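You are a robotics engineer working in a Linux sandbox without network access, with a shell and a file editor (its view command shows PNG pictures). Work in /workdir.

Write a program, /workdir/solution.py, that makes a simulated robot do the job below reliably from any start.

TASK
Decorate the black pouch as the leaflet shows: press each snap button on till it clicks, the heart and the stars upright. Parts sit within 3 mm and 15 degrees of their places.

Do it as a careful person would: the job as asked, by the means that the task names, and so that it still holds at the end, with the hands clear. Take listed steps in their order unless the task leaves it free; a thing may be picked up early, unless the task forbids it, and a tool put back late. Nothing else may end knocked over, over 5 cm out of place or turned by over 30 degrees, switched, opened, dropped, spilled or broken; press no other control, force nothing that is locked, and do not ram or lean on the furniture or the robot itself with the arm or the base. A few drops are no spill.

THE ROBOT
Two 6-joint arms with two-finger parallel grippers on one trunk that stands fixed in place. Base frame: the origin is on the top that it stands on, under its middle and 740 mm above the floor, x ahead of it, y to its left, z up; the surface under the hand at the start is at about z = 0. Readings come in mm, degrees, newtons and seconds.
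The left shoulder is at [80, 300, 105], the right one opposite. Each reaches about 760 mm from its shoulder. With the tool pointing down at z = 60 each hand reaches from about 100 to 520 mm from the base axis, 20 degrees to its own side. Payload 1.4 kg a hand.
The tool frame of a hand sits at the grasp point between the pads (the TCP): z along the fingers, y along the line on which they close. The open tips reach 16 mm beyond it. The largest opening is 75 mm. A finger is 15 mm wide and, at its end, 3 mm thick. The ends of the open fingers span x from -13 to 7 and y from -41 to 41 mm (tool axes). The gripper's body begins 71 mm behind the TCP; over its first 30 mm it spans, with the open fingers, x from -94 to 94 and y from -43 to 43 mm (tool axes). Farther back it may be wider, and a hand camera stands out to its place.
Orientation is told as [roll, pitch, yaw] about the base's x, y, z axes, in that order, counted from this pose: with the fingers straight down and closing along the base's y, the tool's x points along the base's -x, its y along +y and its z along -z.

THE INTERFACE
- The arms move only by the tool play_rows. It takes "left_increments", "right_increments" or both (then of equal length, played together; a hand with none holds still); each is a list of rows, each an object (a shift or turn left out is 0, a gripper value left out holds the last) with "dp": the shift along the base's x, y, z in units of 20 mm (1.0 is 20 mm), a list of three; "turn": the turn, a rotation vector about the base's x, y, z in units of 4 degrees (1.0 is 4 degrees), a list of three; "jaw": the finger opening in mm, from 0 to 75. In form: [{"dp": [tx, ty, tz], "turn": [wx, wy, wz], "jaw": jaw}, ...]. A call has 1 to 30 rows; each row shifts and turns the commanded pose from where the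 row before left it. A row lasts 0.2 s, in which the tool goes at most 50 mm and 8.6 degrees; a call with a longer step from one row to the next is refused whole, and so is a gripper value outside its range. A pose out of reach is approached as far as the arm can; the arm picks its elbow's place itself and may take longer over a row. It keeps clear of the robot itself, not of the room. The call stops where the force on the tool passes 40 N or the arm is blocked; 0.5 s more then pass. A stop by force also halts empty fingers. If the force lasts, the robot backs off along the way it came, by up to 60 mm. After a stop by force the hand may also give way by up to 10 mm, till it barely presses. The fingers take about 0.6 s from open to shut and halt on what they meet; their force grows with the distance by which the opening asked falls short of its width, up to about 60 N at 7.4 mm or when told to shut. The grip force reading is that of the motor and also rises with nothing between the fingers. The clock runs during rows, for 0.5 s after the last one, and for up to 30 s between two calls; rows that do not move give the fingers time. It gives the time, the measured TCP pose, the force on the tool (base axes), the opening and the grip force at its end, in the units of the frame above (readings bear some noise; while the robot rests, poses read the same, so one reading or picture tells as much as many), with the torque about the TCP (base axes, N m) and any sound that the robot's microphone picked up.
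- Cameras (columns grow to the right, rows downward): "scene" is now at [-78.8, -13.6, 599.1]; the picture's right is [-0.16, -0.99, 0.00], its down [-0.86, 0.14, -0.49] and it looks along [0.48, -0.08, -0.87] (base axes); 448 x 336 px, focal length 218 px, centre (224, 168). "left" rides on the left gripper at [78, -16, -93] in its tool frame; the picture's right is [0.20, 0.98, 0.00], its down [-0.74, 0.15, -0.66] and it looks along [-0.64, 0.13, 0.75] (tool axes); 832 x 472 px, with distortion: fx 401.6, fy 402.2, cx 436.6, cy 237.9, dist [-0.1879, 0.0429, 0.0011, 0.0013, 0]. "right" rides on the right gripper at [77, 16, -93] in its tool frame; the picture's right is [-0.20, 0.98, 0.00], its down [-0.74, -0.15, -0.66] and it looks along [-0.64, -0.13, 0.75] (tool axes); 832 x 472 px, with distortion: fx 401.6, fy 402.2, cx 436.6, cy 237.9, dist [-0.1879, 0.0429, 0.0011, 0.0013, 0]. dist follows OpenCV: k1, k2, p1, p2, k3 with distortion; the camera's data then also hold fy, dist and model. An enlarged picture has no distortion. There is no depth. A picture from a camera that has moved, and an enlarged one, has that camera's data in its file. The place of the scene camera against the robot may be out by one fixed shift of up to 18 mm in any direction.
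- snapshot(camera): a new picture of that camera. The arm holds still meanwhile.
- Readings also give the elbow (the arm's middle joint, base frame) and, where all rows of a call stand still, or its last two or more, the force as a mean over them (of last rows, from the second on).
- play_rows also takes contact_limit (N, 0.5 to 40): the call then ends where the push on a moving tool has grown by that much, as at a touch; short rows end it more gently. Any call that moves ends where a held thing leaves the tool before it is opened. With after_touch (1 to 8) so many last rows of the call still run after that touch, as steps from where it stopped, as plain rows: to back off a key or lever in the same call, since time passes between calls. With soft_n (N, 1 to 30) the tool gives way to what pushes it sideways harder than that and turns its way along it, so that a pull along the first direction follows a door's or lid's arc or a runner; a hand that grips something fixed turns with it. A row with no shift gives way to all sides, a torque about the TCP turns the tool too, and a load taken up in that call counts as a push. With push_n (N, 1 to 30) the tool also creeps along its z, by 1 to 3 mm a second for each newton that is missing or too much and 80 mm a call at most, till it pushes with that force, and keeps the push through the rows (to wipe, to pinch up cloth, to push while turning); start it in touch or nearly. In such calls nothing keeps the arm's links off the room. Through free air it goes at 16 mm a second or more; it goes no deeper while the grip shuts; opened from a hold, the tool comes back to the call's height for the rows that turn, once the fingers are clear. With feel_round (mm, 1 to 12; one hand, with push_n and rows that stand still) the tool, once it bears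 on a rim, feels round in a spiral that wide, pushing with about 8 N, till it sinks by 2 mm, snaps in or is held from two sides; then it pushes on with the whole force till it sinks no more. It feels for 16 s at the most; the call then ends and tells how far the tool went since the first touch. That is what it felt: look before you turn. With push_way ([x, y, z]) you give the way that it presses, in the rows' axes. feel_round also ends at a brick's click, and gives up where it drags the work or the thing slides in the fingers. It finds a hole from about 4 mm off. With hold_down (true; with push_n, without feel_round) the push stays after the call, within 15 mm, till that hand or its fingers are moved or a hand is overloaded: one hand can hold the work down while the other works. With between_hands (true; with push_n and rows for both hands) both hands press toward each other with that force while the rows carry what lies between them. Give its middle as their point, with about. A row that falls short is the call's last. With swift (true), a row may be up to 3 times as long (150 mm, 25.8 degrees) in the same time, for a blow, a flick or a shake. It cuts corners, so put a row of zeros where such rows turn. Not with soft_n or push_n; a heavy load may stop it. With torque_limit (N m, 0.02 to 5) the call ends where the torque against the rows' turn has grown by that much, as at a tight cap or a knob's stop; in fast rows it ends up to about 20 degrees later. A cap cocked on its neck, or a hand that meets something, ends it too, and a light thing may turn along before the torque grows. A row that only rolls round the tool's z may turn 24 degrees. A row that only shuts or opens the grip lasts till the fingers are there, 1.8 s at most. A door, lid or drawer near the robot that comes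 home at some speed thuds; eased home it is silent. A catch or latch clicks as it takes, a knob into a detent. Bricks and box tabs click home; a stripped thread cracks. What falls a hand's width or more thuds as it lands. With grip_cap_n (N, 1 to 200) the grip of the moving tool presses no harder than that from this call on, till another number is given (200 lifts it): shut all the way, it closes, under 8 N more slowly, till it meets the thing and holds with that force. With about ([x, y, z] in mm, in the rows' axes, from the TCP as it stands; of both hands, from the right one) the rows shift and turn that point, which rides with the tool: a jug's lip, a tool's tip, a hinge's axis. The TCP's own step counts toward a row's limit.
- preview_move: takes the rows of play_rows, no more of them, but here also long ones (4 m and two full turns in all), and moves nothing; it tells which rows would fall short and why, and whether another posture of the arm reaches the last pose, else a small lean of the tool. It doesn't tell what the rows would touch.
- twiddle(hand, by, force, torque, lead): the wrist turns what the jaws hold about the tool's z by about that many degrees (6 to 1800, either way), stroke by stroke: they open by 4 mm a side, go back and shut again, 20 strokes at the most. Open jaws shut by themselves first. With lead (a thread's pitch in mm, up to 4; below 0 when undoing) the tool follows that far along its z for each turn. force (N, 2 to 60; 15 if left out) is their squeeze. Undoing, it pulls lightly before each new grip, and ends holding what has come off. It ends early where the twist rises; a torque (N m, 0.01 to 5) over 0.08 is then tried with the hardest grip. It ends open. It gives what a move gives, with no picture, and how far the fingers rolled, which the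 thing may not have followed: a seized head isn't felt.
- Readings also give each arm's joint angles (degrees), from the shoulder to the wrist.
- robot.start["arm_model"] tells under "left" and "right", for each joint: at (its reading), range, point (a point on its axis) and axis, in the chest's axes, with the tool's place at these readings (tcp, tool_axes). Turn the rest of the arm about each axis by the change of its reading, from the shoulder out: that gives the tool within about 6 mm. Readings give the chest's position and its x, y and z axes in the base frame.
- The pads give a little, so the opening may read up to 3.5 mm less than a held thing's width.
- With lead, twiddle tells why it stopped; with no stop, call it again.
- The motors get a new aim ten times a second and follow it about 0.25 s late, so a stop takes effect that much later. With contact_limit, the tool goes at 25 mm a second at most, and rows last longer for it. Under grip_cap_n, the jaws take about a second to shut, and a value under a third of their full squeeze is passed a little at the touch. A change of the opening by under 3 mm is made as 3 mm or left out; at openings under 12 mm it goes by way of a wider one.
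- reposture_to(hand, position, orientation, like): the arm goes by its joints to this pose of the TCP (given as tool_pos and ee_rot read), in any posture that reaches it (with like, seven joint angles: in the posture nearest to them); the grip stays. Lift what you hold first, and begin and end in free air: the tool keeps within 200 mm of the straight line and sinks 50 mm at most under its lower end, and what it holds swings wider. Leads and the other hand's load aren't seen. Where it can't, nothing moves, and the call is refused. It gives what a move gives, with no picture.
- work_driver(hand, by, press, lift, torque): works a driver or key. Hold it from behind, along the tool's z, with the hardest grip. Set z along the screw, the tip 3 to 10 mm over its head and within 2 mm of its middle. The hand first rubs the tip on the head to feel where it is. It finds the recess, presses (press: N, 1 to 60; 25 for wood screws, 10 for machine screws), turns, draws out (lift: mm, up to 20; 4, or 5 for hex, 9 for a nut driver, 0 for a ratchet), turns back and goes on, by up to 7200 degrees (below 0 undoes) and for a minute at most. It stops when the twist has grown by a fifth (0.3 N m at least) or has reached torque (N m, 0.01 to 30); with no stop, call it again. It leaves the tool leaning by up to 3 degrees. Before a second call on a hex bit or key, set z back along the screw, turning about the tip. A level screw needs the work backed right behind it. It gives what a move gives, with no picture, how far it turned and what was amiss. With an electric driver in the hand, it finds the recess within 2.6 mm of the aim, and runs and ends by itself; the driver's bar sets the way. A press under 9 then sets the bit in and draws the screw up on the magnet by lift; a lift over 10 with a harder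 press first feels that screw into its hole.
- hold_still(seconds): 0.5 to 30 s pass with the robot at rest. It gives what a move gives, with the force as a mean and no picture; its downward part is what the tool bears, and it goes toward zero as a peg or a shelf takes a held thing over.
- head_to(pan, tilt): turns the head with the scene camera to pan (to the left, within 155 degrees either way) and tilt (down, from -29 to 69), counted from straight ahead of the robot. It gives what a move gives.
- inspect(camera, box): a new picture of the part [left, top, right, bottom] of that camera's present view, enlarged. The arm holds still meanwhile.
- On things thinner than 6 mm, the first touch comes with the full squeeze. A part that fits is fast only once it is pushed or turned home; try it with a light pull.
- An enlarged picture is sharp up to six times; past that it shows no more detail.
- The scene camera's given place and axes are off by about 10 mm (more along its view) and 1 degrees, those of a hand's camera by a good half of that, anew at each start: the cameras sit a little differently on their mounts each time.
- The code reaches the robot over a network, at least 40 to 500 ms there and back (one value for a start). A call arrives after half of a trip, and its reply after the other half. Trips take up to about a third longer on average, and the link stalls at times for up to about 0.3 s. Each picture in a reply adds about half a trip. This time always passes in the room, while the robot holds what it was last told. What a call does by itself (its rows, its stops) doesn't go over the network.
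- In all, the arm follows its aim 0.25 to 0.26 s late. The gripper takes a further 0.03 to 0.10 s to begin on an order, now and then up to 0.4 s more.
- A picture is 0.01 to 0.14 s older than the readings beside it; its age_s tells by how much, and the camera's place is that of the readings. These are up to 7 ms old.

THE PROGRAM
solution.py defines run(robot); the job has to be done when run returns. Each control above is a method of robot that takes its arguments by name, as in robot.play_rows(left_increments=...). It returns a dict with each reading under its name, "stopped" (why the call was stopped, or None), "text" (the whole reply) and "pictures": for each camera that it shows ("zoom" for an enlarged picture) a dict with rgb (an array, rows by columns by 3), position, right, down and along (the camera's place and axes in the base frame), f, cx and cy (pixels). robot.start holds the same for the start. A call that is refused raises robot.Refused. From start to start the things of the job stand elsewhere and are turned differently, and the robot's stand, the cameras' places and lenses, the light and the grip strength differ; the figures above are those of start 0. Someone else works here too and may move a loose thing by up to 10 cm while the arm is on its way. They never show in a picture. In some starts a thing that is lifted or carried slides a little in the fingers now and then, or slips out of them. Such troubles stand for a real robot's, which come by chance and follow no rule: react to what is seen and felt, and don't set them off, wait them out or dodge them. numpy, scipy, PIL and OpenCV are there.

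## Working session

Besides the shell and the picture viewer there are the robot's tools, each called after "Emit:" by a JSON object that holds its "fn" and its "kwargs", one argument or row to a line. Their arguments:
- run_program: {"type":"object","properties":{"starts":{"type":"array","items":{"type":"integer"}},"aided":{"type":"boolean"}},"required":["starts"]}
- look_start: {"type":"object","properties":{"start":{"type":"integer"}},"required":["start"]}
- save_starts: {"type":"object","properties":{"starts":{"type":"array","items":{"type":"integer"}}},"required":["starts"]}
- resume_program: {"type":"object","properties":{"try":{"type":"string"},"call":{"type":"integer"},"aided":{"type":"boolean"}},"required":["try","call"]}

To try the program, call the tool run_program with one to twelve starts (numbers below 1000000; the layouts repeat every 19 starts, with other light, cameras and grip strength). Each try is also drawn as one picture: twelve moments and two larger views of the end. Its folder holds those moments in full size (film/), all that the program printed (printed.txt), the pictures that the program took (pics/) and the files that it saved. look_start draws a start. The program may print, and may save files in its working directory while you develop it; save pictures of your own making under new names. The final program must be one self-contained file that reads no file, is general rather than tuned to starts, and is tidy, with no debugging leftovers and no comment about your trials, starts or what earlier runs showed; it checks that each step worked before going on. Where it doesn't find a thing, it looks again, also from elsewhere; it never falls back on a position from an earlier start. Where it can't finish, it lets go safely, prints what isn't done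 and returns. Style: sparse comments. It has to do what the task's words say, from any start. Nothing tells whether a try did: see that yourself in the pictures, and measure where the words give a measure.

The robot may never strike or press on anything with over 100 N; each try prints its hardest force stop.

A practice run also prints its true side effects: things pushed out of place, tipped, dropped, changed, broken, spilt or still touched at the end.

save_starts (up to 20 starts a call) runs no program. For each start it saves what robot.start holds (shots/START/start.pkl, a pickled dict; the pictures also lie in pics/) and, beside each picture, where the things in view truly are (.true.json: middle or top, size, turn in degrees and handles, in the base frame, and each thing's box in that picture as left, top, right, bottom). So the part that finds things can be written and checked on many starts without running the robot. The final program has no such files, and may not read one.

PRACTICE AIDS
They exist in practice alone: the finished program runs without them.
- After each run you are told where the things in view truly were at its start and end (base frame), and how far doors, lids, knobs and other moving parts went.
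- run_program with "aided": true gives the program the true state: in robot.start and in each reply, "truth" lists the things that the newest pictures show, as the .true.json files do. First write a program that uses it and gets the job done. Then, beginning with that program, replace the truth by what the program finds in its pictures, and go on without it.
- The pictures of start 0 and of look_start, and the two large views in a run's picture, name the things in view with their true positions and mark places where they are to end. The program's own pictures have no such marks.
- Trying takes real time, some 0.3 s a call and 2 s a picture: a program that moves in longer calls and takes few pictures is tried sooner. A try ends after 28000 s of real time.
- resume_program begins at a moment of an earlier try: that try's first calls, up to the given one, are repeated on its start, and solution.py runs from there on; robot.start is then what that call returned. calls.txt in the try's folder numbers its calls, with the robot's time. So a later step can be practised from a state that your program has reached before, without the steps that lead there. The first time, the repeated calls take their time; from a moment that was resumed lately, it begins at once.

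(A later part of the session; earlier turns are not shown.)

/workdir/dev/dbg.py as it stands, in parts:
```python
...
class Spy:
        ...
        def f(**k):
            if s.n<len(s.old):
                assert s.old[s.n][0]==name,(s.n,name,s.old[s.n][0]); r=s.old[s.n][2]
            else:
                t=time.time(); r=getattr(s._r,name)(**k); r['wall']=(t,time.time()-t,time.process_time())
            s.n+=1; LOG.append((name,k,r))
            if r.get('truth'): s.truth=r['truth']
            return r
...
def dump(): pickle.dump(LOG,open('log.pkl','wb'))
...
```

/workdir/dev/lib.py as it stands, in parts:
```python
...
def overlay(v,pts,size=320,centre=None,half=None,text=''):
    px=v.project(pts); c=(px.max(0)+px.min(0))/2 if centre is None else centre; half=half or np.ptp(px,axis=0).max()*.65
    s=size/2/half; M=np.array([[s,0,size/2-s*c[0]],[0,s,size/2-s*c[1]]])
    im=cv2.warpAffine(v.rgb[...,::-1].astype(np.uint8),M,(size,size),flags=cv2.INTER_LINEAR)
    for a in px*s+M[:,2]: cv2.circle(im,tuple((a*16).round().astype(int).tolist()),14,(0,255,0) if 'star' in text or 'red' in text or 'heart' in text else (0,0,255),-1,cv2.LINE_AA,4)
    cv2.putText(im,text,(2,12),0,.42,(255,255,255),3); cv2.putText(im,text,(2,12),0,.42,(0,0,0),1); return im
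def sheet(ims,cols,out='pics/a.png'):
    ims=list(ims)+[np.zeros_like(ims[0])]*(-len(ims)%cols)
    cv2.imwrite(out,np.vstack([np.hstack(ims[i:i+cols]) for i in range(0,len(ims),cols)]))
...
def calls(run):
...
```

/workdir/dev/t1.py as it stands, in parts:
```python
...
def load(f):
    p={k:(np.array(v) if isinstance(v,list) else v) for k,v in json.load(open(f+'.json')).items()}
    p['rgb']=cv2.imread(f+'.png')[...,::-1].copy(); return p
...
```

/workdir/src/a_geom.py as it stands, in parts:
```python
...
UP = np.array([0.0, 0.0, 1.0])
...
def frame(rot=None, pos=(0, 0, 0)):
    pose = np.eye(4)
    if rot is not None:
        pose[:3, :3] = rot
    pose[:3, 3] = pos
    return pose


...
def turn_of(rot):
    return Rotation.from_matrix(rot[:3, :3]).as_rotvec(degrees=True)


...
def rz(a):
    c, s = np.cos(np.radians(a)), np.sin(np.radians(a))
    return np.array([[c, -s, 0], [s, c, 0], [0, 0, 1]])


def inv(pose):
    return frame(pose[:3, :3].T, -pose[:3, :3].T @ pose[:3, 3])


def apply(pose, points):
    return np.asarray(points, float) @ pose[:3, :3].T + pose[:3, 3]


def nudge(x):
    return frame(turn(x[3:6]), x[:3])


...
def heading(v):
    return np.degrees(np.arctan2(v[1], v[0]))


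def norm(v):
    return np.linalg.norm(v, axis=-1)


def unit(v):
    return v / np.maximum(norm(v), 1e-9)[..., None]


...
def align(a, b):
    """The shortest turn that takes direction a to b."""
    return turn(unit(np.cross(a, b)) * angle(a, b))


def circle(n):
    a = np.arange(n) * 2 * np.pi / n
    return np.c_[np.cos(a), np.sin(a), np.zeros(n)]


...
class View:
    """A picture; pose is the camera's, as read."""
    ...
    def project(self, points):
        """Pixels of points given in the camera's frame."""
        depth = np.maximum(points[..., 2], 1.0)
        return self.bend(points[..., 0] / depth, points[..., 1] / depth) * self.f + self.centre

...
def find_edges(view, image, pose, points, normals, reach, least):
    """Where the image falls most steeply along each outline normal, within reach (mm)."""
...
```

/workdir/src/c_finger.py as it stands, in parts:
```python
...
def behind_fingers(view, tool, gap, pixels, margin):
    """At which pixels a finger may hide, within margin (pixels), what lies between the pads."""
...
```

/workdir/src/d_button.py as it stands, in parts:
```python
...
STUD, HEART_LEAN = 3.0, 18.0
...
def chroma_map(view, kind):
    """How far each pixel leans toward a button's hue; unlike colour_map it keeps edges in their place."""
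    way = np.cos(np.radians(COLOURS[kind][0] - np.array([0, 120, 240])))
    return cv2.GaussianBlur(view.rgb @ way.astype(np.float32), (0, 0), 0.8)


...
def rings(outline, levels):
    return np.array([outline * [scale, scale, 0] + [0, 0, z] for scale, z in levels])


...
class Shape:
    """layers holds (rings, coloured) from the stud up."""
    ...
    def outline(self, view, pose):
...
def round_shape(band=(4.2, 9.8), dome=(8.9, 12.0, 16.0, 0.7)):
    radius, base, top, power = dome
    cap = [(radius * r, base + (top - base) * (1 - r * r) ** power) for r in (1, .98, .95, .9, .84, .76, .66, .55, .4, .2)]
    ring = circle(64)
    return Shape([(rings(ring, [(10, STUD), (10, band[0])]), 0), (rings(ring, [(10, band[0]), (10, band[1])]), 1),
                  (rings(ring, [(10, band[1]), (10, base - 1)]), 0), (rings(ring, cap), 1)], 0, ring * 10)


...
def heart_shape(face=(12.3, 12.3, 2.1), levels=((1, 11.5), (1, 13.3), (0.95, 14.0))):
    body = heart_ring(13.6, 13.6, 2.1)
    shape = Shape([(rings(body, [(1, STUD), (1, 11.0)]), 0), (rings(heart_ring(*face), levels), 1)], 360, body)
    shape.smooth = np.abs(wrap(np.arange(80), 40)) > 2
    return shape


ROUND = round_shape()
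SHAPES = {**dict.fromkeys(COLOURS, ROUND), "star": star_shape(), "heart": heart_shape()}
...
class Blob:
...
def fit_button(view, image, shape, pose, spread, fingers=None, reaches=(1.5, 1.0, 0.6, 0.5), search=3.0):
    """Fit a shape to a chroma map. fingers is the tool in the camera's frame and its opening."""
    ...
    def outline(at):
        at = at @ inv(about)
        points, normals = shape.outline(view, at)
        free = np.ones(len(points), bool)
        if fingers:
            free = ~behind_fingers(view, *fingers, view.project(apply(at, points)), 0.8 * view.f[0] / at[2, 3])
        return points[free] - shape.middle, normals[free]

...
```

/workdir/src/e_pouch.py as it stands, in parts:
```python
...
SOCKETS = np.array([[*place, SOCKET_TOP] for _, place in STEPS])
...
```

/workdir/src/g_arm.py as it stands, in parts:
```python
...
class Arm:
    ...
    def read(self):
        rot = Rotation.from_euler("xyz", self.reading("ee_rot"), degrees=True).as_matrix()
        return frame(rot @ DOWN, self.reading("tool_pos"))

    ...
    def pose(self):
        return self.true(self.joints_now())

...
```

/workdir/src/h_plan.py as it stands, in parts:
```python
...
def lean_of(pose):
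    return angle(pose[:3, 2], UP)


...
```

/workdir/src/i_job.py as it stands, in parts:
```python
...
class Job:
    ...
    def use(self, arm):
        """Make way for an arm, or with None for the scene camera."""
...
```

```bash
cd /workdir && cat > dev/t19.py <<'EOF'
exec(open('dev/lib.py').read())
# probes: picture + known pose
P=[]
for run in sorted(glob.glob('runs/019_start*')):
    for n,name,k,r,pic in calls(run):
        if name=='note:fit': fit=k; fpic=pic
        if name=='note:probe':
            p=k['cam']@fit['pose']; S=SOCKETS[k['step']]-3*UP
            P.append(dict(run=run,n=n,kind=k['kind'],pic=fpic,cam=k['cam'],fit=fit['pose'],S=S,fingers=fit['fingers'],q=k['q'],spin=heading(p[:3,0]),lean=turn_of(align(UP,p[:3,2]))))
pickle.dump(P,open('dev/probes.pkl','wb'))
ims=[]
for p in P:
    v=View(p['pic']); pose=inv(p['cam'])@frame(rz(p['spin']),p['S'])
    print(p['run'][-2:],p['n'],p['kind'],p['lean'].round(1),round(p['spin']),round(p['q'],1),v.f[0]/pose[2,3])
    pts,_=SHAPES[p['kind']].outline(v,pose); c=v.project(apply(pose,(0,0,8)))
    ims.append(overlay(v,apply(pose,pts),340,c,17*v.f[0]/pose[2,3],text='%s %d %s'%(p['run'][-2:],p['n'],p['kind'])))
sheet(ims[:12],4,'pics/a.png'); sheet(ims[12:],4,'pics/b.png')
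EOF
python dev/t19.py
```

```text
t0 88 heart [1.8 1.3 0. ] -1 7.2 9.30484493180807
t0 141 star [-0.2  1.5  0. ] -143 5.1 9.767715711054109
t0 200 star [-0.2 -0.1  0. ] -73 3.9 9.79032350300346
t0 247 red [1.1 0.  0. ] 71 4.2 9.719551767311053
t0 279 orange [ 1.2 -0.6  0. ] 126 5.5 9.693115998679092
t0 338 yellow [ 0.  -0.1  0. ] 36 3.0 9.684584043705447
t0 366 green [0.5 0.1 0. ] 71 5.1 9.767593912978235
t0 510 blue [0.2 0.5 0. ] -161 3.5 9.540326554558732
11 55 heart [0.9 0.  0. ] 0 7.5 9.150719263950524
11 193 star [3.5 3.2 0. ] -143 5.2 9.836568486662355
11 264 orange [ 1.1 -0.4  0. ] 89 4.5 9.69406922137437
11 362 teal [1.5 0.1 0. ] 36 2.7 9.667486831944812
11 400 blue [2.4 0.5 0. ] -162 3.1 9.654952269883374
11 469 purple [ 2.  -0.3  0. ] 36 3.7 9.792671413592414
t9 64 heart [2.3 1.1 0. ] 1 7.3 9.356252412474213
t9 119 star [-0.3 -0.1  0. ] 145 3.7 9.787062295764237
t9 154 star [ 0.3 -0.3  0. ] -145 5.8 9.902498941763685
t9 214 red [ 0.7 -0.8  0. ] 91 5.1 9.399851599129217
t9 264 orange [ 2.  -0.9  0. ] 90 6.0 10.23180311114179
t9 313 yellow [ 0.9 -1.1  0. ] 107 4.4 9.909806627510916
t9 357 green [ 0.8 -0.1  0. ] 126 5.1 9.967837024739744
t9 392 teal [-1.2 -1.9  0. ] 90 3.9 9.676939075835037
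t9 434 blue [1.7 2.3 0. ] 161 3.0 9.554740006932038
t9 494 purple [ 2.6 -1.8  0. ] 109 3.5 10.03198121182014
```

View /workdir/pics/a.png

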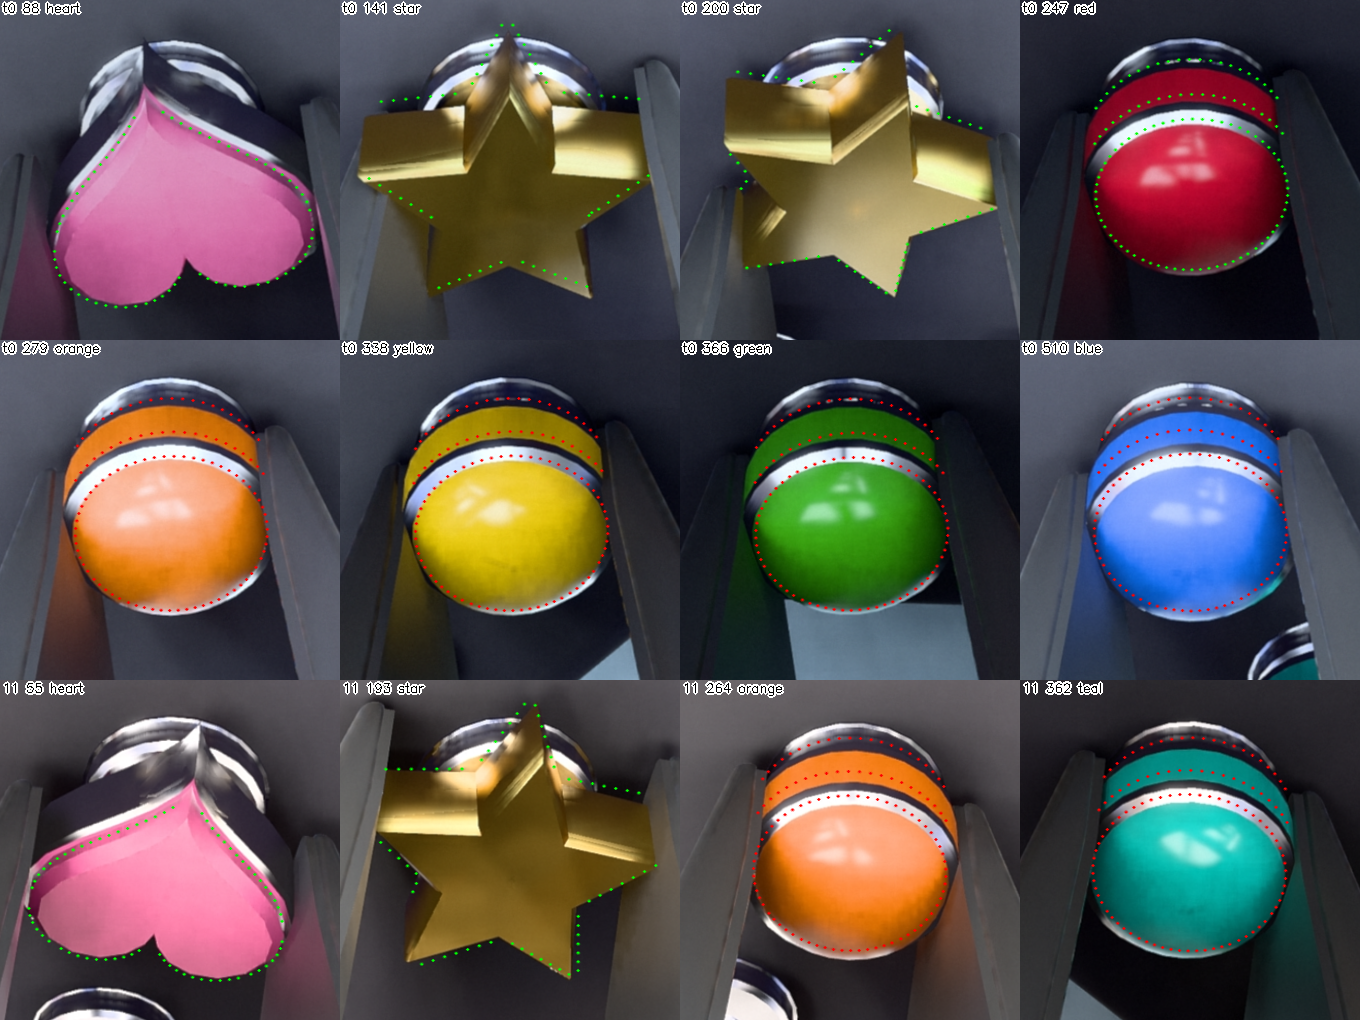

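View /workdir/pics/b.png

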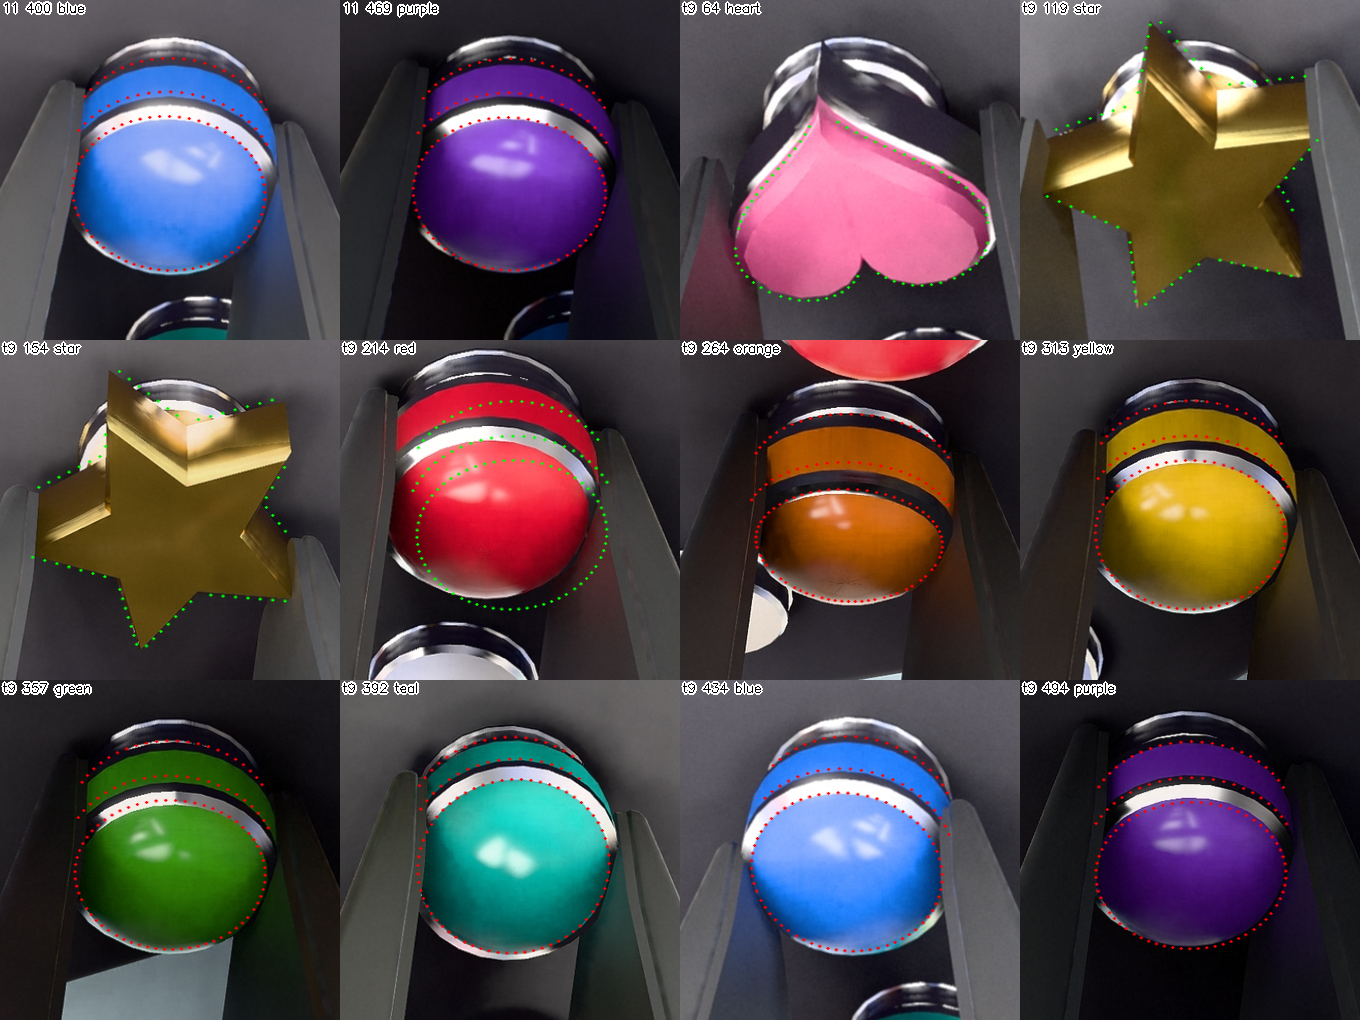

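```bash
cd /workdir && cat > dev/t20.py <<'EOF'
exec(open('dev/lib.py').read())
import matplotlib; matplotlib.use('Agg'); import matplotlib.pyplot as plt
P=[p for p in pickle.load(open('dev/probes.pkl','rb')) if SHAPES[p['kind']] is ROUND and p['n']!=214]
def mk(a): 
    s=round_shape((a[0],a[1]),(a[2],a[3],a[4],a[5])); s.layers[1]=(rings(circle(64),[(a[6],a[0]),(a[6],a[1])]),1); return s
a=np.array([4.2,9.8,8.9,12,16,.7,10.])
for p in P:
    p['v']=View(p['pic']); p['im']=chroma_map(p['v'],p['kind']); p['known']=inv(p['cam'])@frame(rz(p['spin']),p['S']); p['pose']=p['fit']
for it in range(4):
    sh=mk(a)
    for p in P:
        v=p['v']; p['pose'],p['sh']=fit_button(v,p['im'],sh,p['pose'],(3,3,3,5,5,5),p['fingers'],(1,.6,.5),0.8)
        pts,nn=sh.outline(v,p['pose']); free=~behind_fingers(v,*p['fingers'],v.project(apply(p['pose'],pts)),.8*v.f[0]/p['pose'][2,3])
        found,seen,scale=find_edges(v,p['im'],p['pose'],pts,nn,.5,5.); ok=seen&free
        part=np.where(np.arange(len(pts))<64,0,np.where(pts[:,2]<7,1,2)); idx=np.rint(np.degrees(np.arctan2(pts[:,1],pts[:,0]))%360/360*64).astype(int)%64
        p['e']=(found[ok],nn[ok],part[ok],idx[ok],scale)
    def res(sh,p,pose):
        found,nn,part,idx,scale=p['e']; v=p['v']
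        dome=v.project(apply(pose,sh.layers[-1][0][:,idx])); d=((dome-found)*nn).sum(-1).max(0)
        b=sh.layers[1][0][np.maximum(part-1,0),idx]; db=((v.project(apply(pose,b))-found)*nn).sum(-1)
        return np.where(part==0,d,db)/scale
    def F(x):
        sh=mk(x[:7]); out=[]
        for i,p in enumerate(P):
            y=x[7+5*i:12+5*i]; out+=[res(sh,p,p['known']@nudge(np.r_[y,0]))/.25, y/np.array([.25,.25,.25,1.5,1.5])]
        return np.concatenate(out)
    r=least_squares(F,np.r_[a,np.zeros(5*len(P))],loss='soft_l1',max_nfev=12); a=r.x[:7]; print(a)
sh=mk(a); fig,ax=plt.subplots(3,1,figsize=(13,9))
for i,p in enumerate(P):
    v=p['v']; pose,q=fit_button(v,p['im'],sh,p['pose'],(3,3,3,5,5,5),p['fingers'],(2.5,2,1.5,1,.6,.5),4)
    S=p['S']; ray=unit(S-p['cam'][:3,3]); side=unit(np.cross(UP,ray)); up=np.cross(ray,side); w=p['cam']@pose; e=w[:3,3]-S
    print(p['run'][-2:],p['n'],p['kind'],np.array([e@ray,e@side,e@up]),r.x[7+5*i:12+5*i],round(q,2),round(lean_of(w),1))
    rr=res(sh,p,p['known']@nudge(np.r_[r.x[7+5*i:12+5*i],0])); found,nn,part,idx,scale=p['e']
    for k in range(3):
        ang=np.degrees(np.arctan2(nn[:,0],nn[:,1]*(1 if k==2 else -1)))[part==k]; o=np.argsort(ang); ax[k].plot(ang[o],rr[part==k][o],'.-',color=p['kind'],lw=.5); ax[k].set_ylim(-.6,.6)
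plt.tight_layout(); plt.savefig('pics/a.png',dpi=90)
EOF
time python dev/t20.py
```

```text
Traceback (most recent call last):
  File "/workdir/dev/t20.py", line 2, in <module>
    import matplotlib; matplotlib.use('Agg'); import matplotlib.pyplot as plt
    ^^^^^^^^^^^^^^^^^
ModuleNotFoundError: No module named 'matplotlib'

real	0m0.317s
user	0m0.479s
sys	0m0.040s
```

```bash
cd /workdir && python - <<'EOF'
s=open('dev/t20.py').read()
s=s.replace("import matplotlib; matplotlib.use('Agg'); import matplotlib.pyplot as plt\n","from PIL import ImageColor\n")
s=s.replace("fig,ax=plt.subplots(3,1,figsize=(13,9))","img=np.full((900,1100,3),255,np.uint8); [cv2.line(img,(0,150+300*k+d),(1100,150+300*k+d),(180,180,180)) for k in range(3) for d in (-50,0,50)]")
s=s.replace("ax[k].plot(ang[o],rr[part==k][o],'.-',color=p['kind'],lw=.5); ax[k].set_ylim(-.6,.6)","cv2.polylines(img,[np.c_[550+3*ang[o],150+300*k-250*np.clip(rr[part==k][o],-.55,.55)].astype(np.int32)],False,ImageColor.getrgb(p['kind'].replace('yellow','gold'))[::-1],1,cv2.LINE_AA)")
s=s.replace("plt.tight_layout(); plt.savefig('pics/a.png',dpi=90)","cv2.imwrite('pics/a.png',img)")
open('dev/t20.py','w').write(s)
EOF
time python dev/t20.py
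```

```text
[ 5.27 10.26  8.82 12.01 16.32  0.64 10.  ]
[ 5.32 10.3   8.85 12.   16.39  0.69 10.05]
[ 5.34 10.32  8.85 12.02 16.4   0.69 10.06]
[ 5.34 10.32  8.85 12.02 16.46  0.69 10.06]
t0 247 red [-0.47 -0.12 -0.02] [ 0.07 -0.12  0.08 -0.37  1.18] 0.98 1.6
t0 279 orange [ 0.37 -0.22 -0.13] [-0.15 -0.06 -0.12  1.01  0.63] 0.99 1.2
t0 338 yellow [ 0.7  -0.15 -0.28] [-0.08 -0.15 -0.32  0.08  2.36] 0.97 2.4
t0 366 green [ 0.9  -0.22 -0.25] [ 0.01 -0.18 -0.38 -0.4   2.33] 0.97 2.2
t0 510 blue [-2.39  0.46  0.44] [0.28 0.02 1.19 1.18 0.14] 1.0 2.4
11 264 orange [0.26 0.25 0.34] [0.39 0.06 0.08 0.53 1.43] 0.98 1.4
11 362 teal [-0.08 -0.22  0.25] [ 0.08  0.22  0.1  -1.55 -0.57] 0.94 1.7
11 400 blue [-1.04 -0.12  0.09] [-0.   -0.01  0.31 -0.4   0.63] 1.0 1.2
11 469 purple [-0.83 -0.02 -0.11] [-0.07 -0.03  0.09 -0.31 -0.29] 0.97 1.0
t9 264 orange [-0.2  -0.    0.02] [0.03 0.   0.02 0.79 0.91] 0.99 1.3
t9 313 yellow [ 0.8   0.11 -0.15] [ 0.05  0.09 -0.21  0.85  1.29] 0.97 1.4
t9 357 green [ 1.98  0.27 -0.21] [ 0.18  0.06 -0.57  2.05  1.61] 0.97 2.1
t9 392 teal [-0.04  0.02  0.07] [-0.01 -0.03  0.02 -0.19  0.1 ] 0.99 0.4
t9 434 blue [-1.29  0.23  0.11] [ 0.08  0.11  0.33 -0.17 -0.74] 0.98 0.7
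t9 494 purple [-0.8  -0.47 -0.49] [-0.5  -0.11 -0.12 -0.85  0.04] 0.98 1.5
real	0m7.025s
user	0m10.577s
sys	0m0.104s
```

View /workdir/pics/a.png

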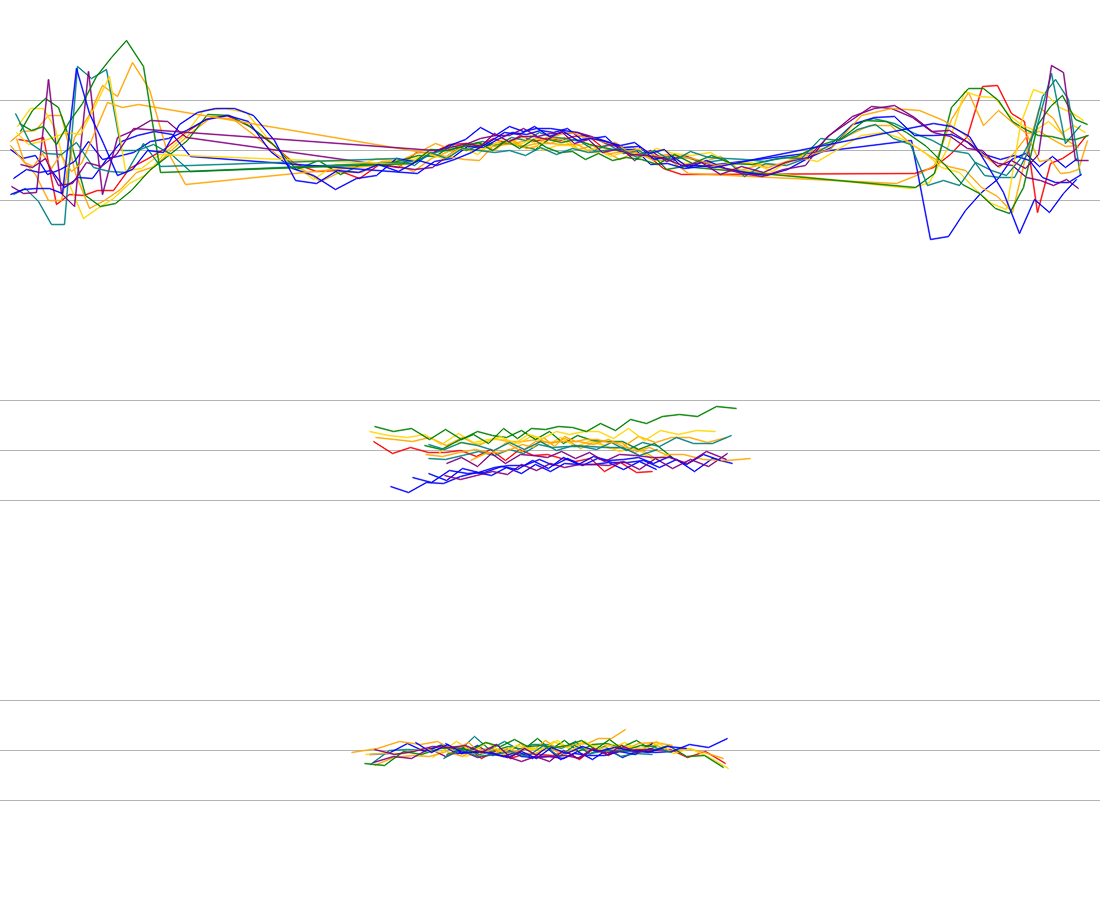

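```bash
cd /workdir && python - <<'EOF'
s=open('dev/t20.py').read()
old=s[s.index("def mk(a):"):s.index("for p in P:\n    p['v']")]
new='''def mk(a):
    ring=circle(64); r0,base,zc,top=a[2:6]
    lat=np.linspace(np.arcsin((base-zc)/(top-zc)),1.35,12); cap=np.c_[r0*np.cos(lat),zc+(top-zc)*np.sin(lat)]
    return Shape([(rings(ring, [(10, STUD), (10, a[0])]), 0), (rings(ring, [(a[6], a[0]), (a[6], a[1])]), 1),(rings(ring, [(10, a[1]), (10, base - 1)]), 0), (rings(ring, cap), 1)], 0, ring * 10)
a=np.array([5.3,10.3,9.,12,11.5,16,10.])
'''
s=s.replace(old,new)
open('dev/t20.py','w').write(s)
EOF
time python dev/t20.py
```

```text
[ 5.32 10.3   8.95 12.   11.34 15.86 10.05]
[ 5.3  10.27  8.9  11.98 11.51 15.77 10.05]
[ 5.36 10.35  8.96 12.05 11.33 15.91 10.06]
[ 5.38 10.37  8.93 12.07 11.43 15.92 10.06]
t0 247 red [-0.43 -0.12 -0.03] [ 0.06 -0.12  0.07 -0.32  1.14] 0.98 1.6
t0 279 orange [ 0.44 -0.22 -0.15] [-0.16 -0.06 -0.15  0.99  0.65] 1.0 1.2
t0 338 yellow [ 0.78 -0.16 -0.3 ] [-0.08 -0.14 -0.35  0.11  2.33] 0.97 2.4
t0 366 green [ 1.05 -0.24 -0.27] [ 0.01 -0.18 -0.42 -0.38  2.31] 0.97 2.1
t0 510 blue [-2.3   0.45  0.42] [0.28 0.02 1.16 1.15 0.13] 1.0 2.3
11 264 orange [0.33 0.24 0.33] [0.37 0.06 0.06 0.48 1.43] 0.98 1.3
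11 362 teal [-0.08 -0.24  0.24] [ 0.09  0.21  0.09 -1.46 -0.61] 0.96 1.7
11 400 blue [-0.97 -0.12  0.08] [-0.01 -0.01  0.29 -0.45  0.63] 1.0 1.2
11 469 purple [-1.04 -0.1  -0.1 ] [-0.03 -0.04  0.14 -0.15 -0.51] 0.98 1.1
t9 264 orange [-0.23 -0.01  0.06] [ 0.02 -0.04  0.08  0.48  0.6 ] 1.0 0.9
t9 313 yellow [ 0.98  0.15 -0.17] [ 0.08  0.11 -0.28  0.96  1.21] 0.97 1.3
t9 357 green [ 2.06  0.29 -0.22] [ 0.18  0.06 -0.58  1.97  1.59] 0.97 2.0
t9 392 teal [-0.05  0.02  0.07] [-0.01 -0.03  0.02 -0.26  0.13] 0.99 0.5
t9 434 blue [-1.25  0.22  0.1 ] [ 0.07  0.12  0.31 -0.18 -0.75] 0.99 0.8
t9 494 purple [-0.71 -0.46 -0.5 ] [-0.52 -0.11 -0.13 -0.88  0.  ] 0.98 1.5
real	0m8.385s
user	0m12.332s
sys	0m0.080s
```

View /workdir/pics/a.png

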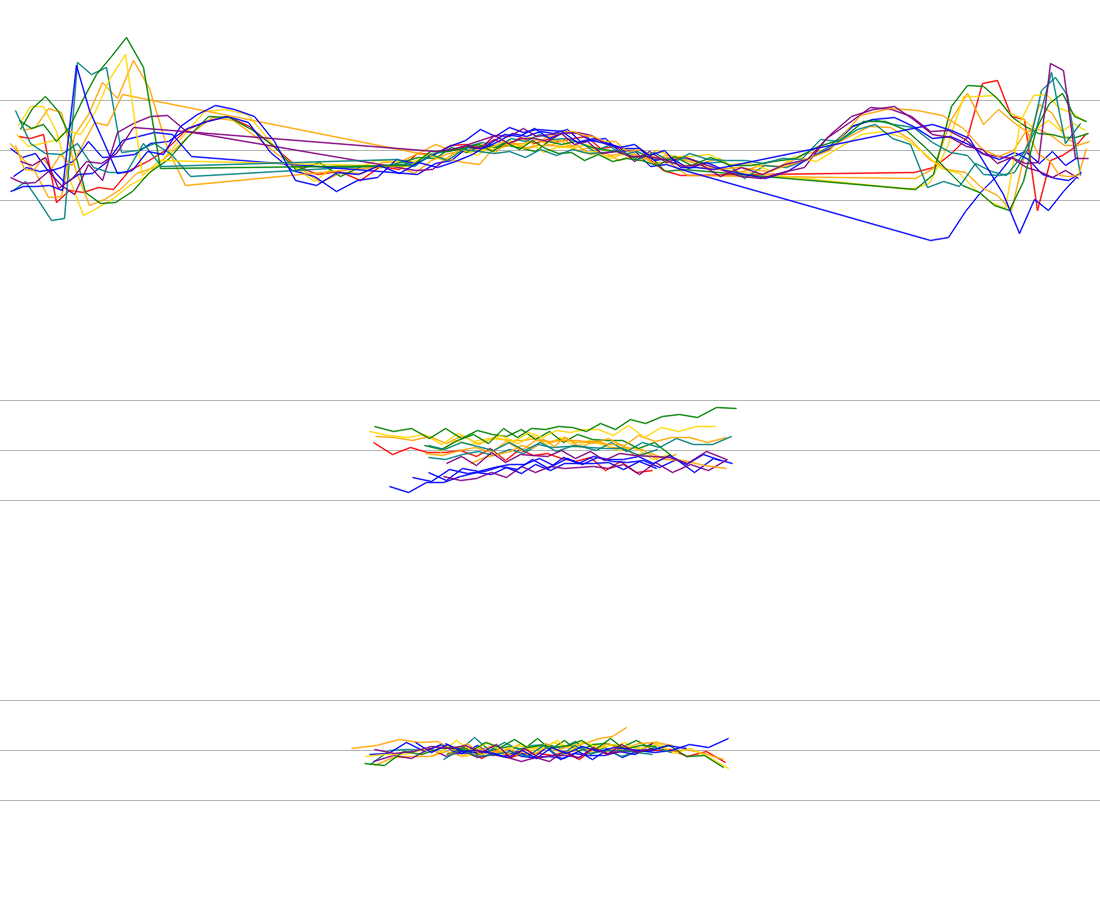

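```bash
cd /workdir && cat > dev/t21.py <<'EOF'
exec(open('dev/lib.py').read())
kind=sys.argv[1]
P=[p for f in glob.glob('dev/probes*.pkl') for p in pickle.load(open(f,'rb')) if p['kind']==kind]
if kind=='star':
    def mk(a):
        corners = circle(10) @ rz(90).T * np.tile([a[0], a[1]], 5)[:, None]; t = np.arange(8)[:, None] / 8
        ring = np.concatenate([p + t * (b - p) for p, b in zip(corners, np.roll(corners, -1, 0))])
        s=Shape([(rings(ring, [(1, a[2]), (1, a[3])]), 1)], 72, ring); s.smooth=np.arange(80)%8>0; return s
    a=np.array([14.2,6.8,4,13])
else:
    def mk(a): return heart_shape(a[:3],((1,a[3]),(1,a[4]),(a[5],a[6])))
    a=np.array([12.3,12.3,2.1,11.5,13.3,.95,14])
a0=a.copy()
for p in P:
    p['v']=View(p['pic']); p['im']=chroma_map(p['v'],p['kind']); p['known']=inv(p['cam'])@frame(rz(p['spin']),p['S']); p['pose']=p['fit']
for it in range(4):
    sh=mk(a)
    for p in P:
        v=p['v']; p['pose'],p['sh']=fit_button(v,p['im'],sh,p['pose'],(3,3,3,5,5,5),p['fingers'],(1,.6,.5),0.8)
        pts,nn=sh.outline(v,p['pose']); free=~behind_fingers(v,*p['fingers'],v.project(apply(p['pose'],pts)),.8*v.f[0]/p['pose'][2,3])
        found,seen,scale=find_edges(v,p['im'],p['pose'],pts,nn,.5,5.); ok=seen&free
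        st=sh.layers[-1][0]; idx=norm(pts[:,None,None]-st).min(1).argmin(1)
        p['e']=(found[ok],nn[ok],idx[ok],scale)
    def res(sh,p,pose):
        found,nn,idx,scale=p['e']; v=p['v']
        return ((v.project(apply(pose,sh.layers[-1][0][:,idx]))-found)*nn).sum(-1).max(0)/scale
    N=len(a)
    def F(x):
        sh=mk(x[:N]); out=[(x[:N]-a0)/2]
        for i,p in enumerate(P):
            y=x[N+6*i:N+6+6*i]; out+=[res(sh,p,p['known']@nudge(y))/.25, y/np.array([.25,.25,.25,1.5,1.5,5])]
        return np.concatenate(out)
    r=least_squares(F,np.r_[a,np.zeros(6*len(P))],loss='soft_l1',max_nfev=12); a=r.x[:N]; print(a)
sh=mk(a); ims=[]
for i,p in enumerate(P):
    v=p['v']; pose,q=fit_button(v,p['im'],sh,p['pose'],(3,3,3,5,5,5),p['fingers'],(2.5,2,1.5,1,.6,.5),4)
    S=p['S']; ray=unit(S-p['cam'][:3,3]); side=unit(np.cross(UP,ray)); up=np.cross(ray,side); w=p['cam']@pose; e=w[:3,3]-S
    print(p['run'][-2:],p['n'],p['kind'],np.array([e@ray,e@side,e@up]),r.x[N+6*i:N+6+6*i],round(q,2),round(lean_of(w),1))
    pts,_=sh.outline(v,pose); c=v.project(apply(pose,(0,0,8)))
    ims.append(overlay(v,apply(pose,pts),440,c,17*v.f[0]/pose[2,3],text='%s %d %s'%(p['run'][-2:],p['n'],p['kind'])))
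sheet(ims[:6],3,'pics/%s.png'%kind)
EOF
python dev/t21.py star; python dev/t21.py heart
```

```text
[13.65  6.59  3.88 13.37]
[13.59  6.55  3.79 13.39]
[13.56  6.54  3.75 13.4 ]
[13.56  6.55  3.76 13.4 ]
t0 141 star [-0.48 -1.19  0.73] [-0.42 -0.59  0.38 -0.07  0.95 -1.51] 0.74 5.6
t0 200 star [-0.38  0.26 -0.11] [ 0.25 -0.08  0.03  0.08  0.05 -0.01] 0.89 0.2
11 193 star [0.71 1.05 0.29] [ 0.14 -0.92 -0.1  -5.54 -0.19  0.59] 0.81 6.9
t9 119 star [ 0.12 -0.21 -0.04] [-0.14  0.08 -0.03  0.04  0.01  0.13] 0.87 0.3
t9 154 star [ 0.14 -0.07 -0.19] [ 0.03  0.17 -0.09 -0.23  0.34  0.04] 0.91 0.4
[12.77 12.62  2.61 10.23 11.32  0.93 13.28]
[12.99 12.8   2.63 10.48 10.65  0.91 13.35]
[12.98 12.73  2.55 10.55 10.52  0.91 13.48]
[12.91 12.69  2.52 10.53 10.52  0.91 13.52]
t0 88 heart [-1.19  0.17 -0.23] [-0.01  0.03  0.03 -0.01  0.15 -0.21] 0.97 1.6
11 55 heart [-1.1   0.05 -0.22] [ 0.02 -0.11  0.02  0.13  0.03  0.02] 0.97 0.6
t9 64 heart [0.56 0.23 0.03] [ 0.04  0.08 -0.06 -0.14  0.3  -0.17] 0.94 1.5
```

View /workdir/pics/star.png

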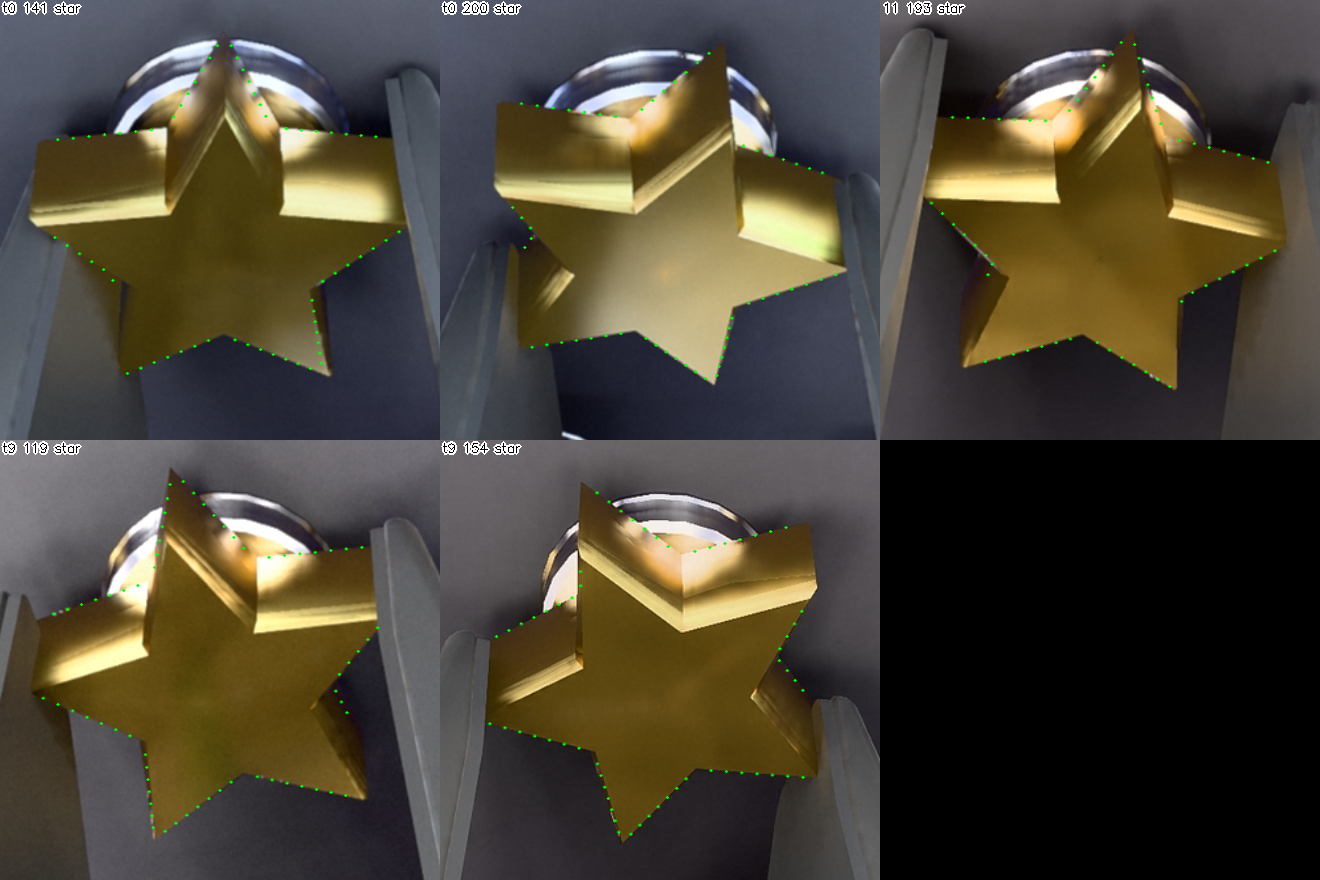

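```bash
cd /workdir && sed -i 's/\[(1, a\[2\]), (1, a\[3\])\]/[(1, a[2]), (1, a[3]), (a[4], a[5])]/; s/a=np.array(\[14.2,6.8,4,13\])/a=np.array([14.,6.8,4,11.5,.94,13.3])/' dev/t21.py && python dev/t21.py star
```

```text
[13.46  6.55  3.74 11.5   1.02 13.3 ]
[13.4   6.48  3.67 11.5   1.02 13.36]
[13.33  6.44  3.62 11.5   1.02 13.37]
[13.3   6.4   3.6  11.5   1.03 13.36]
t0 141 star [-0.6  -1.16  0.73] [-0.3  -0.54  0.45 -0.24  0.46 -1.14] 0.74 5.5
t0 200 star [-0.34  0.23 -0.1 ] [ 0.21 -0.07  0.01  0.13  0.12 -0.12] 0.91 0.2
11 193 star [0.38 1.02 0.26] [ 0.09 -0.52 -0.13 -3.79 -0.13 -0.59] 0.86 6.8
t9 119 star [-0.13 -0.14 -0.09] [-0.12  0.12 -0.01  0.1  -0.13  0.28] 0.9 0.2
t9 154 star [ 0.05 -0.04 -0.22] [ 0.05  0.17 -0.1  -0.26  0.32  0.07] 0.91 0.3
```

View /workdir/pics/star.png

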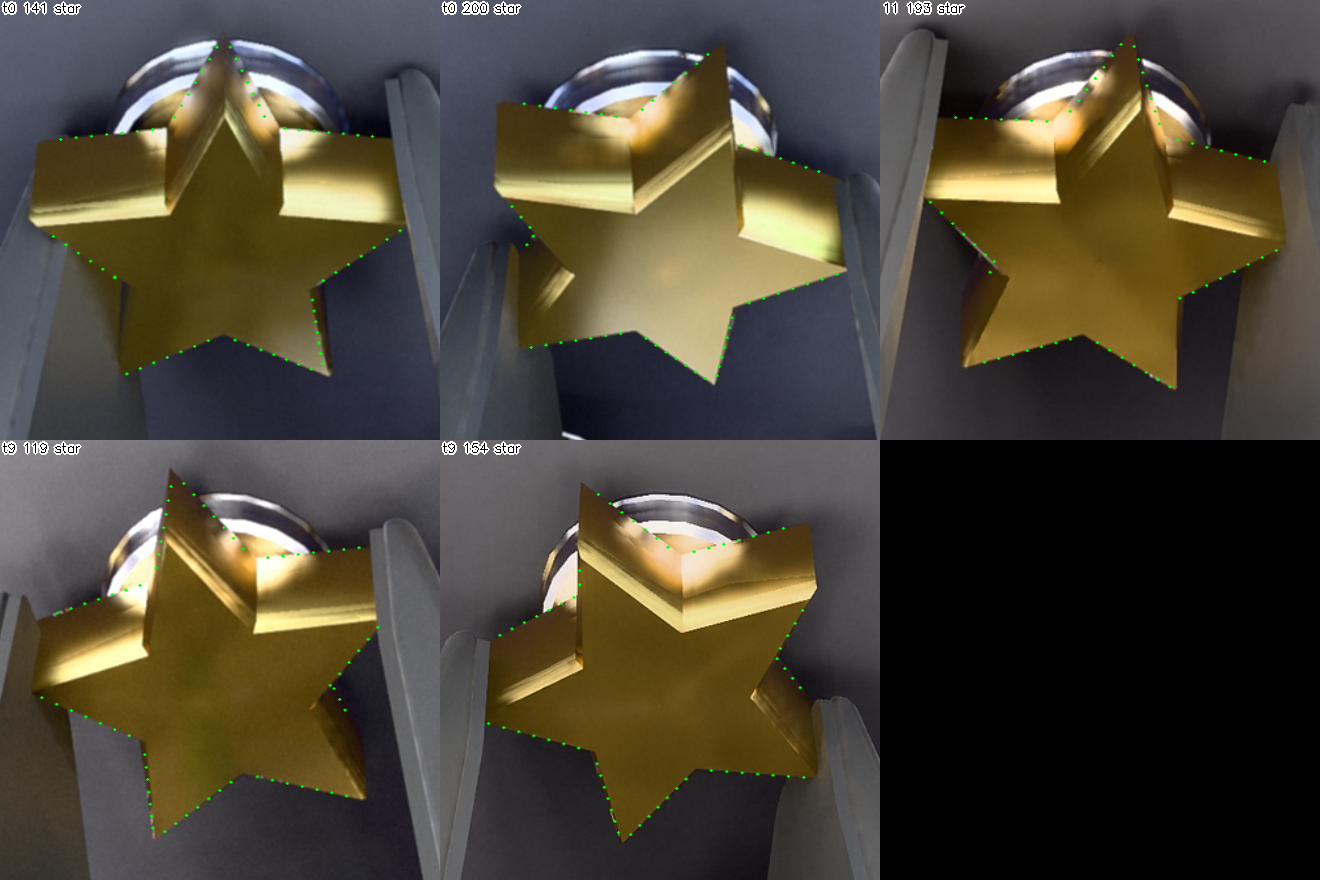

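```bash
cd /workdir && cat > dev/t22.py <<'EOF'
exec(open('dev/lib.py').read())
P=[p for p in pickle.load(open('dev/probes.pkl','rb')) if p['kind']=='star']
lv=eval(sys.argv[1]); ims=[]
for i in eval(sys.argv[2]):
    p=P[i]; v=View(p['pic']); pose=inv(p['cam'])@frame(rz(p['spin']),p['S'])
    c=v.project(apply(pose,(0,0,8))); half=16*v.f[0]/pose[2,3]; size=700; s=size/2/half; M=np.array([[s,0,size/2-s*c[0]],[0,s,size/2-s*c[1]]])
    im=cv2.warpAffine((255*(v.rgb[...,::-1]/255)**.6).astype(np.uint8),M,(size,size),flags=cv2.INTER_CUBIC)
    for (o,n,z),col in zip(lv,[(0,0,255),(0,255,0),(255,0,0)]):
        k=circle(10)@rz(90).T*np.tile([o,n],5)[:,None]+[0,0,z]
        for a in v.project(apply(pose,k))*s+M[:,2]: cv2.circle(im,tuple((a*16).round().astype(int).tolist()),40,col,-1,cv2.LINE_AA,4)
    ims.append(im)
sheet(ims,2)
EOF
python dev/t22.py "[(14.2,6.8,4),(14.2,6.8,11),(13.3,6.4,13.3)]" "[4,3,1,0]"
```

```text
(no output)
```

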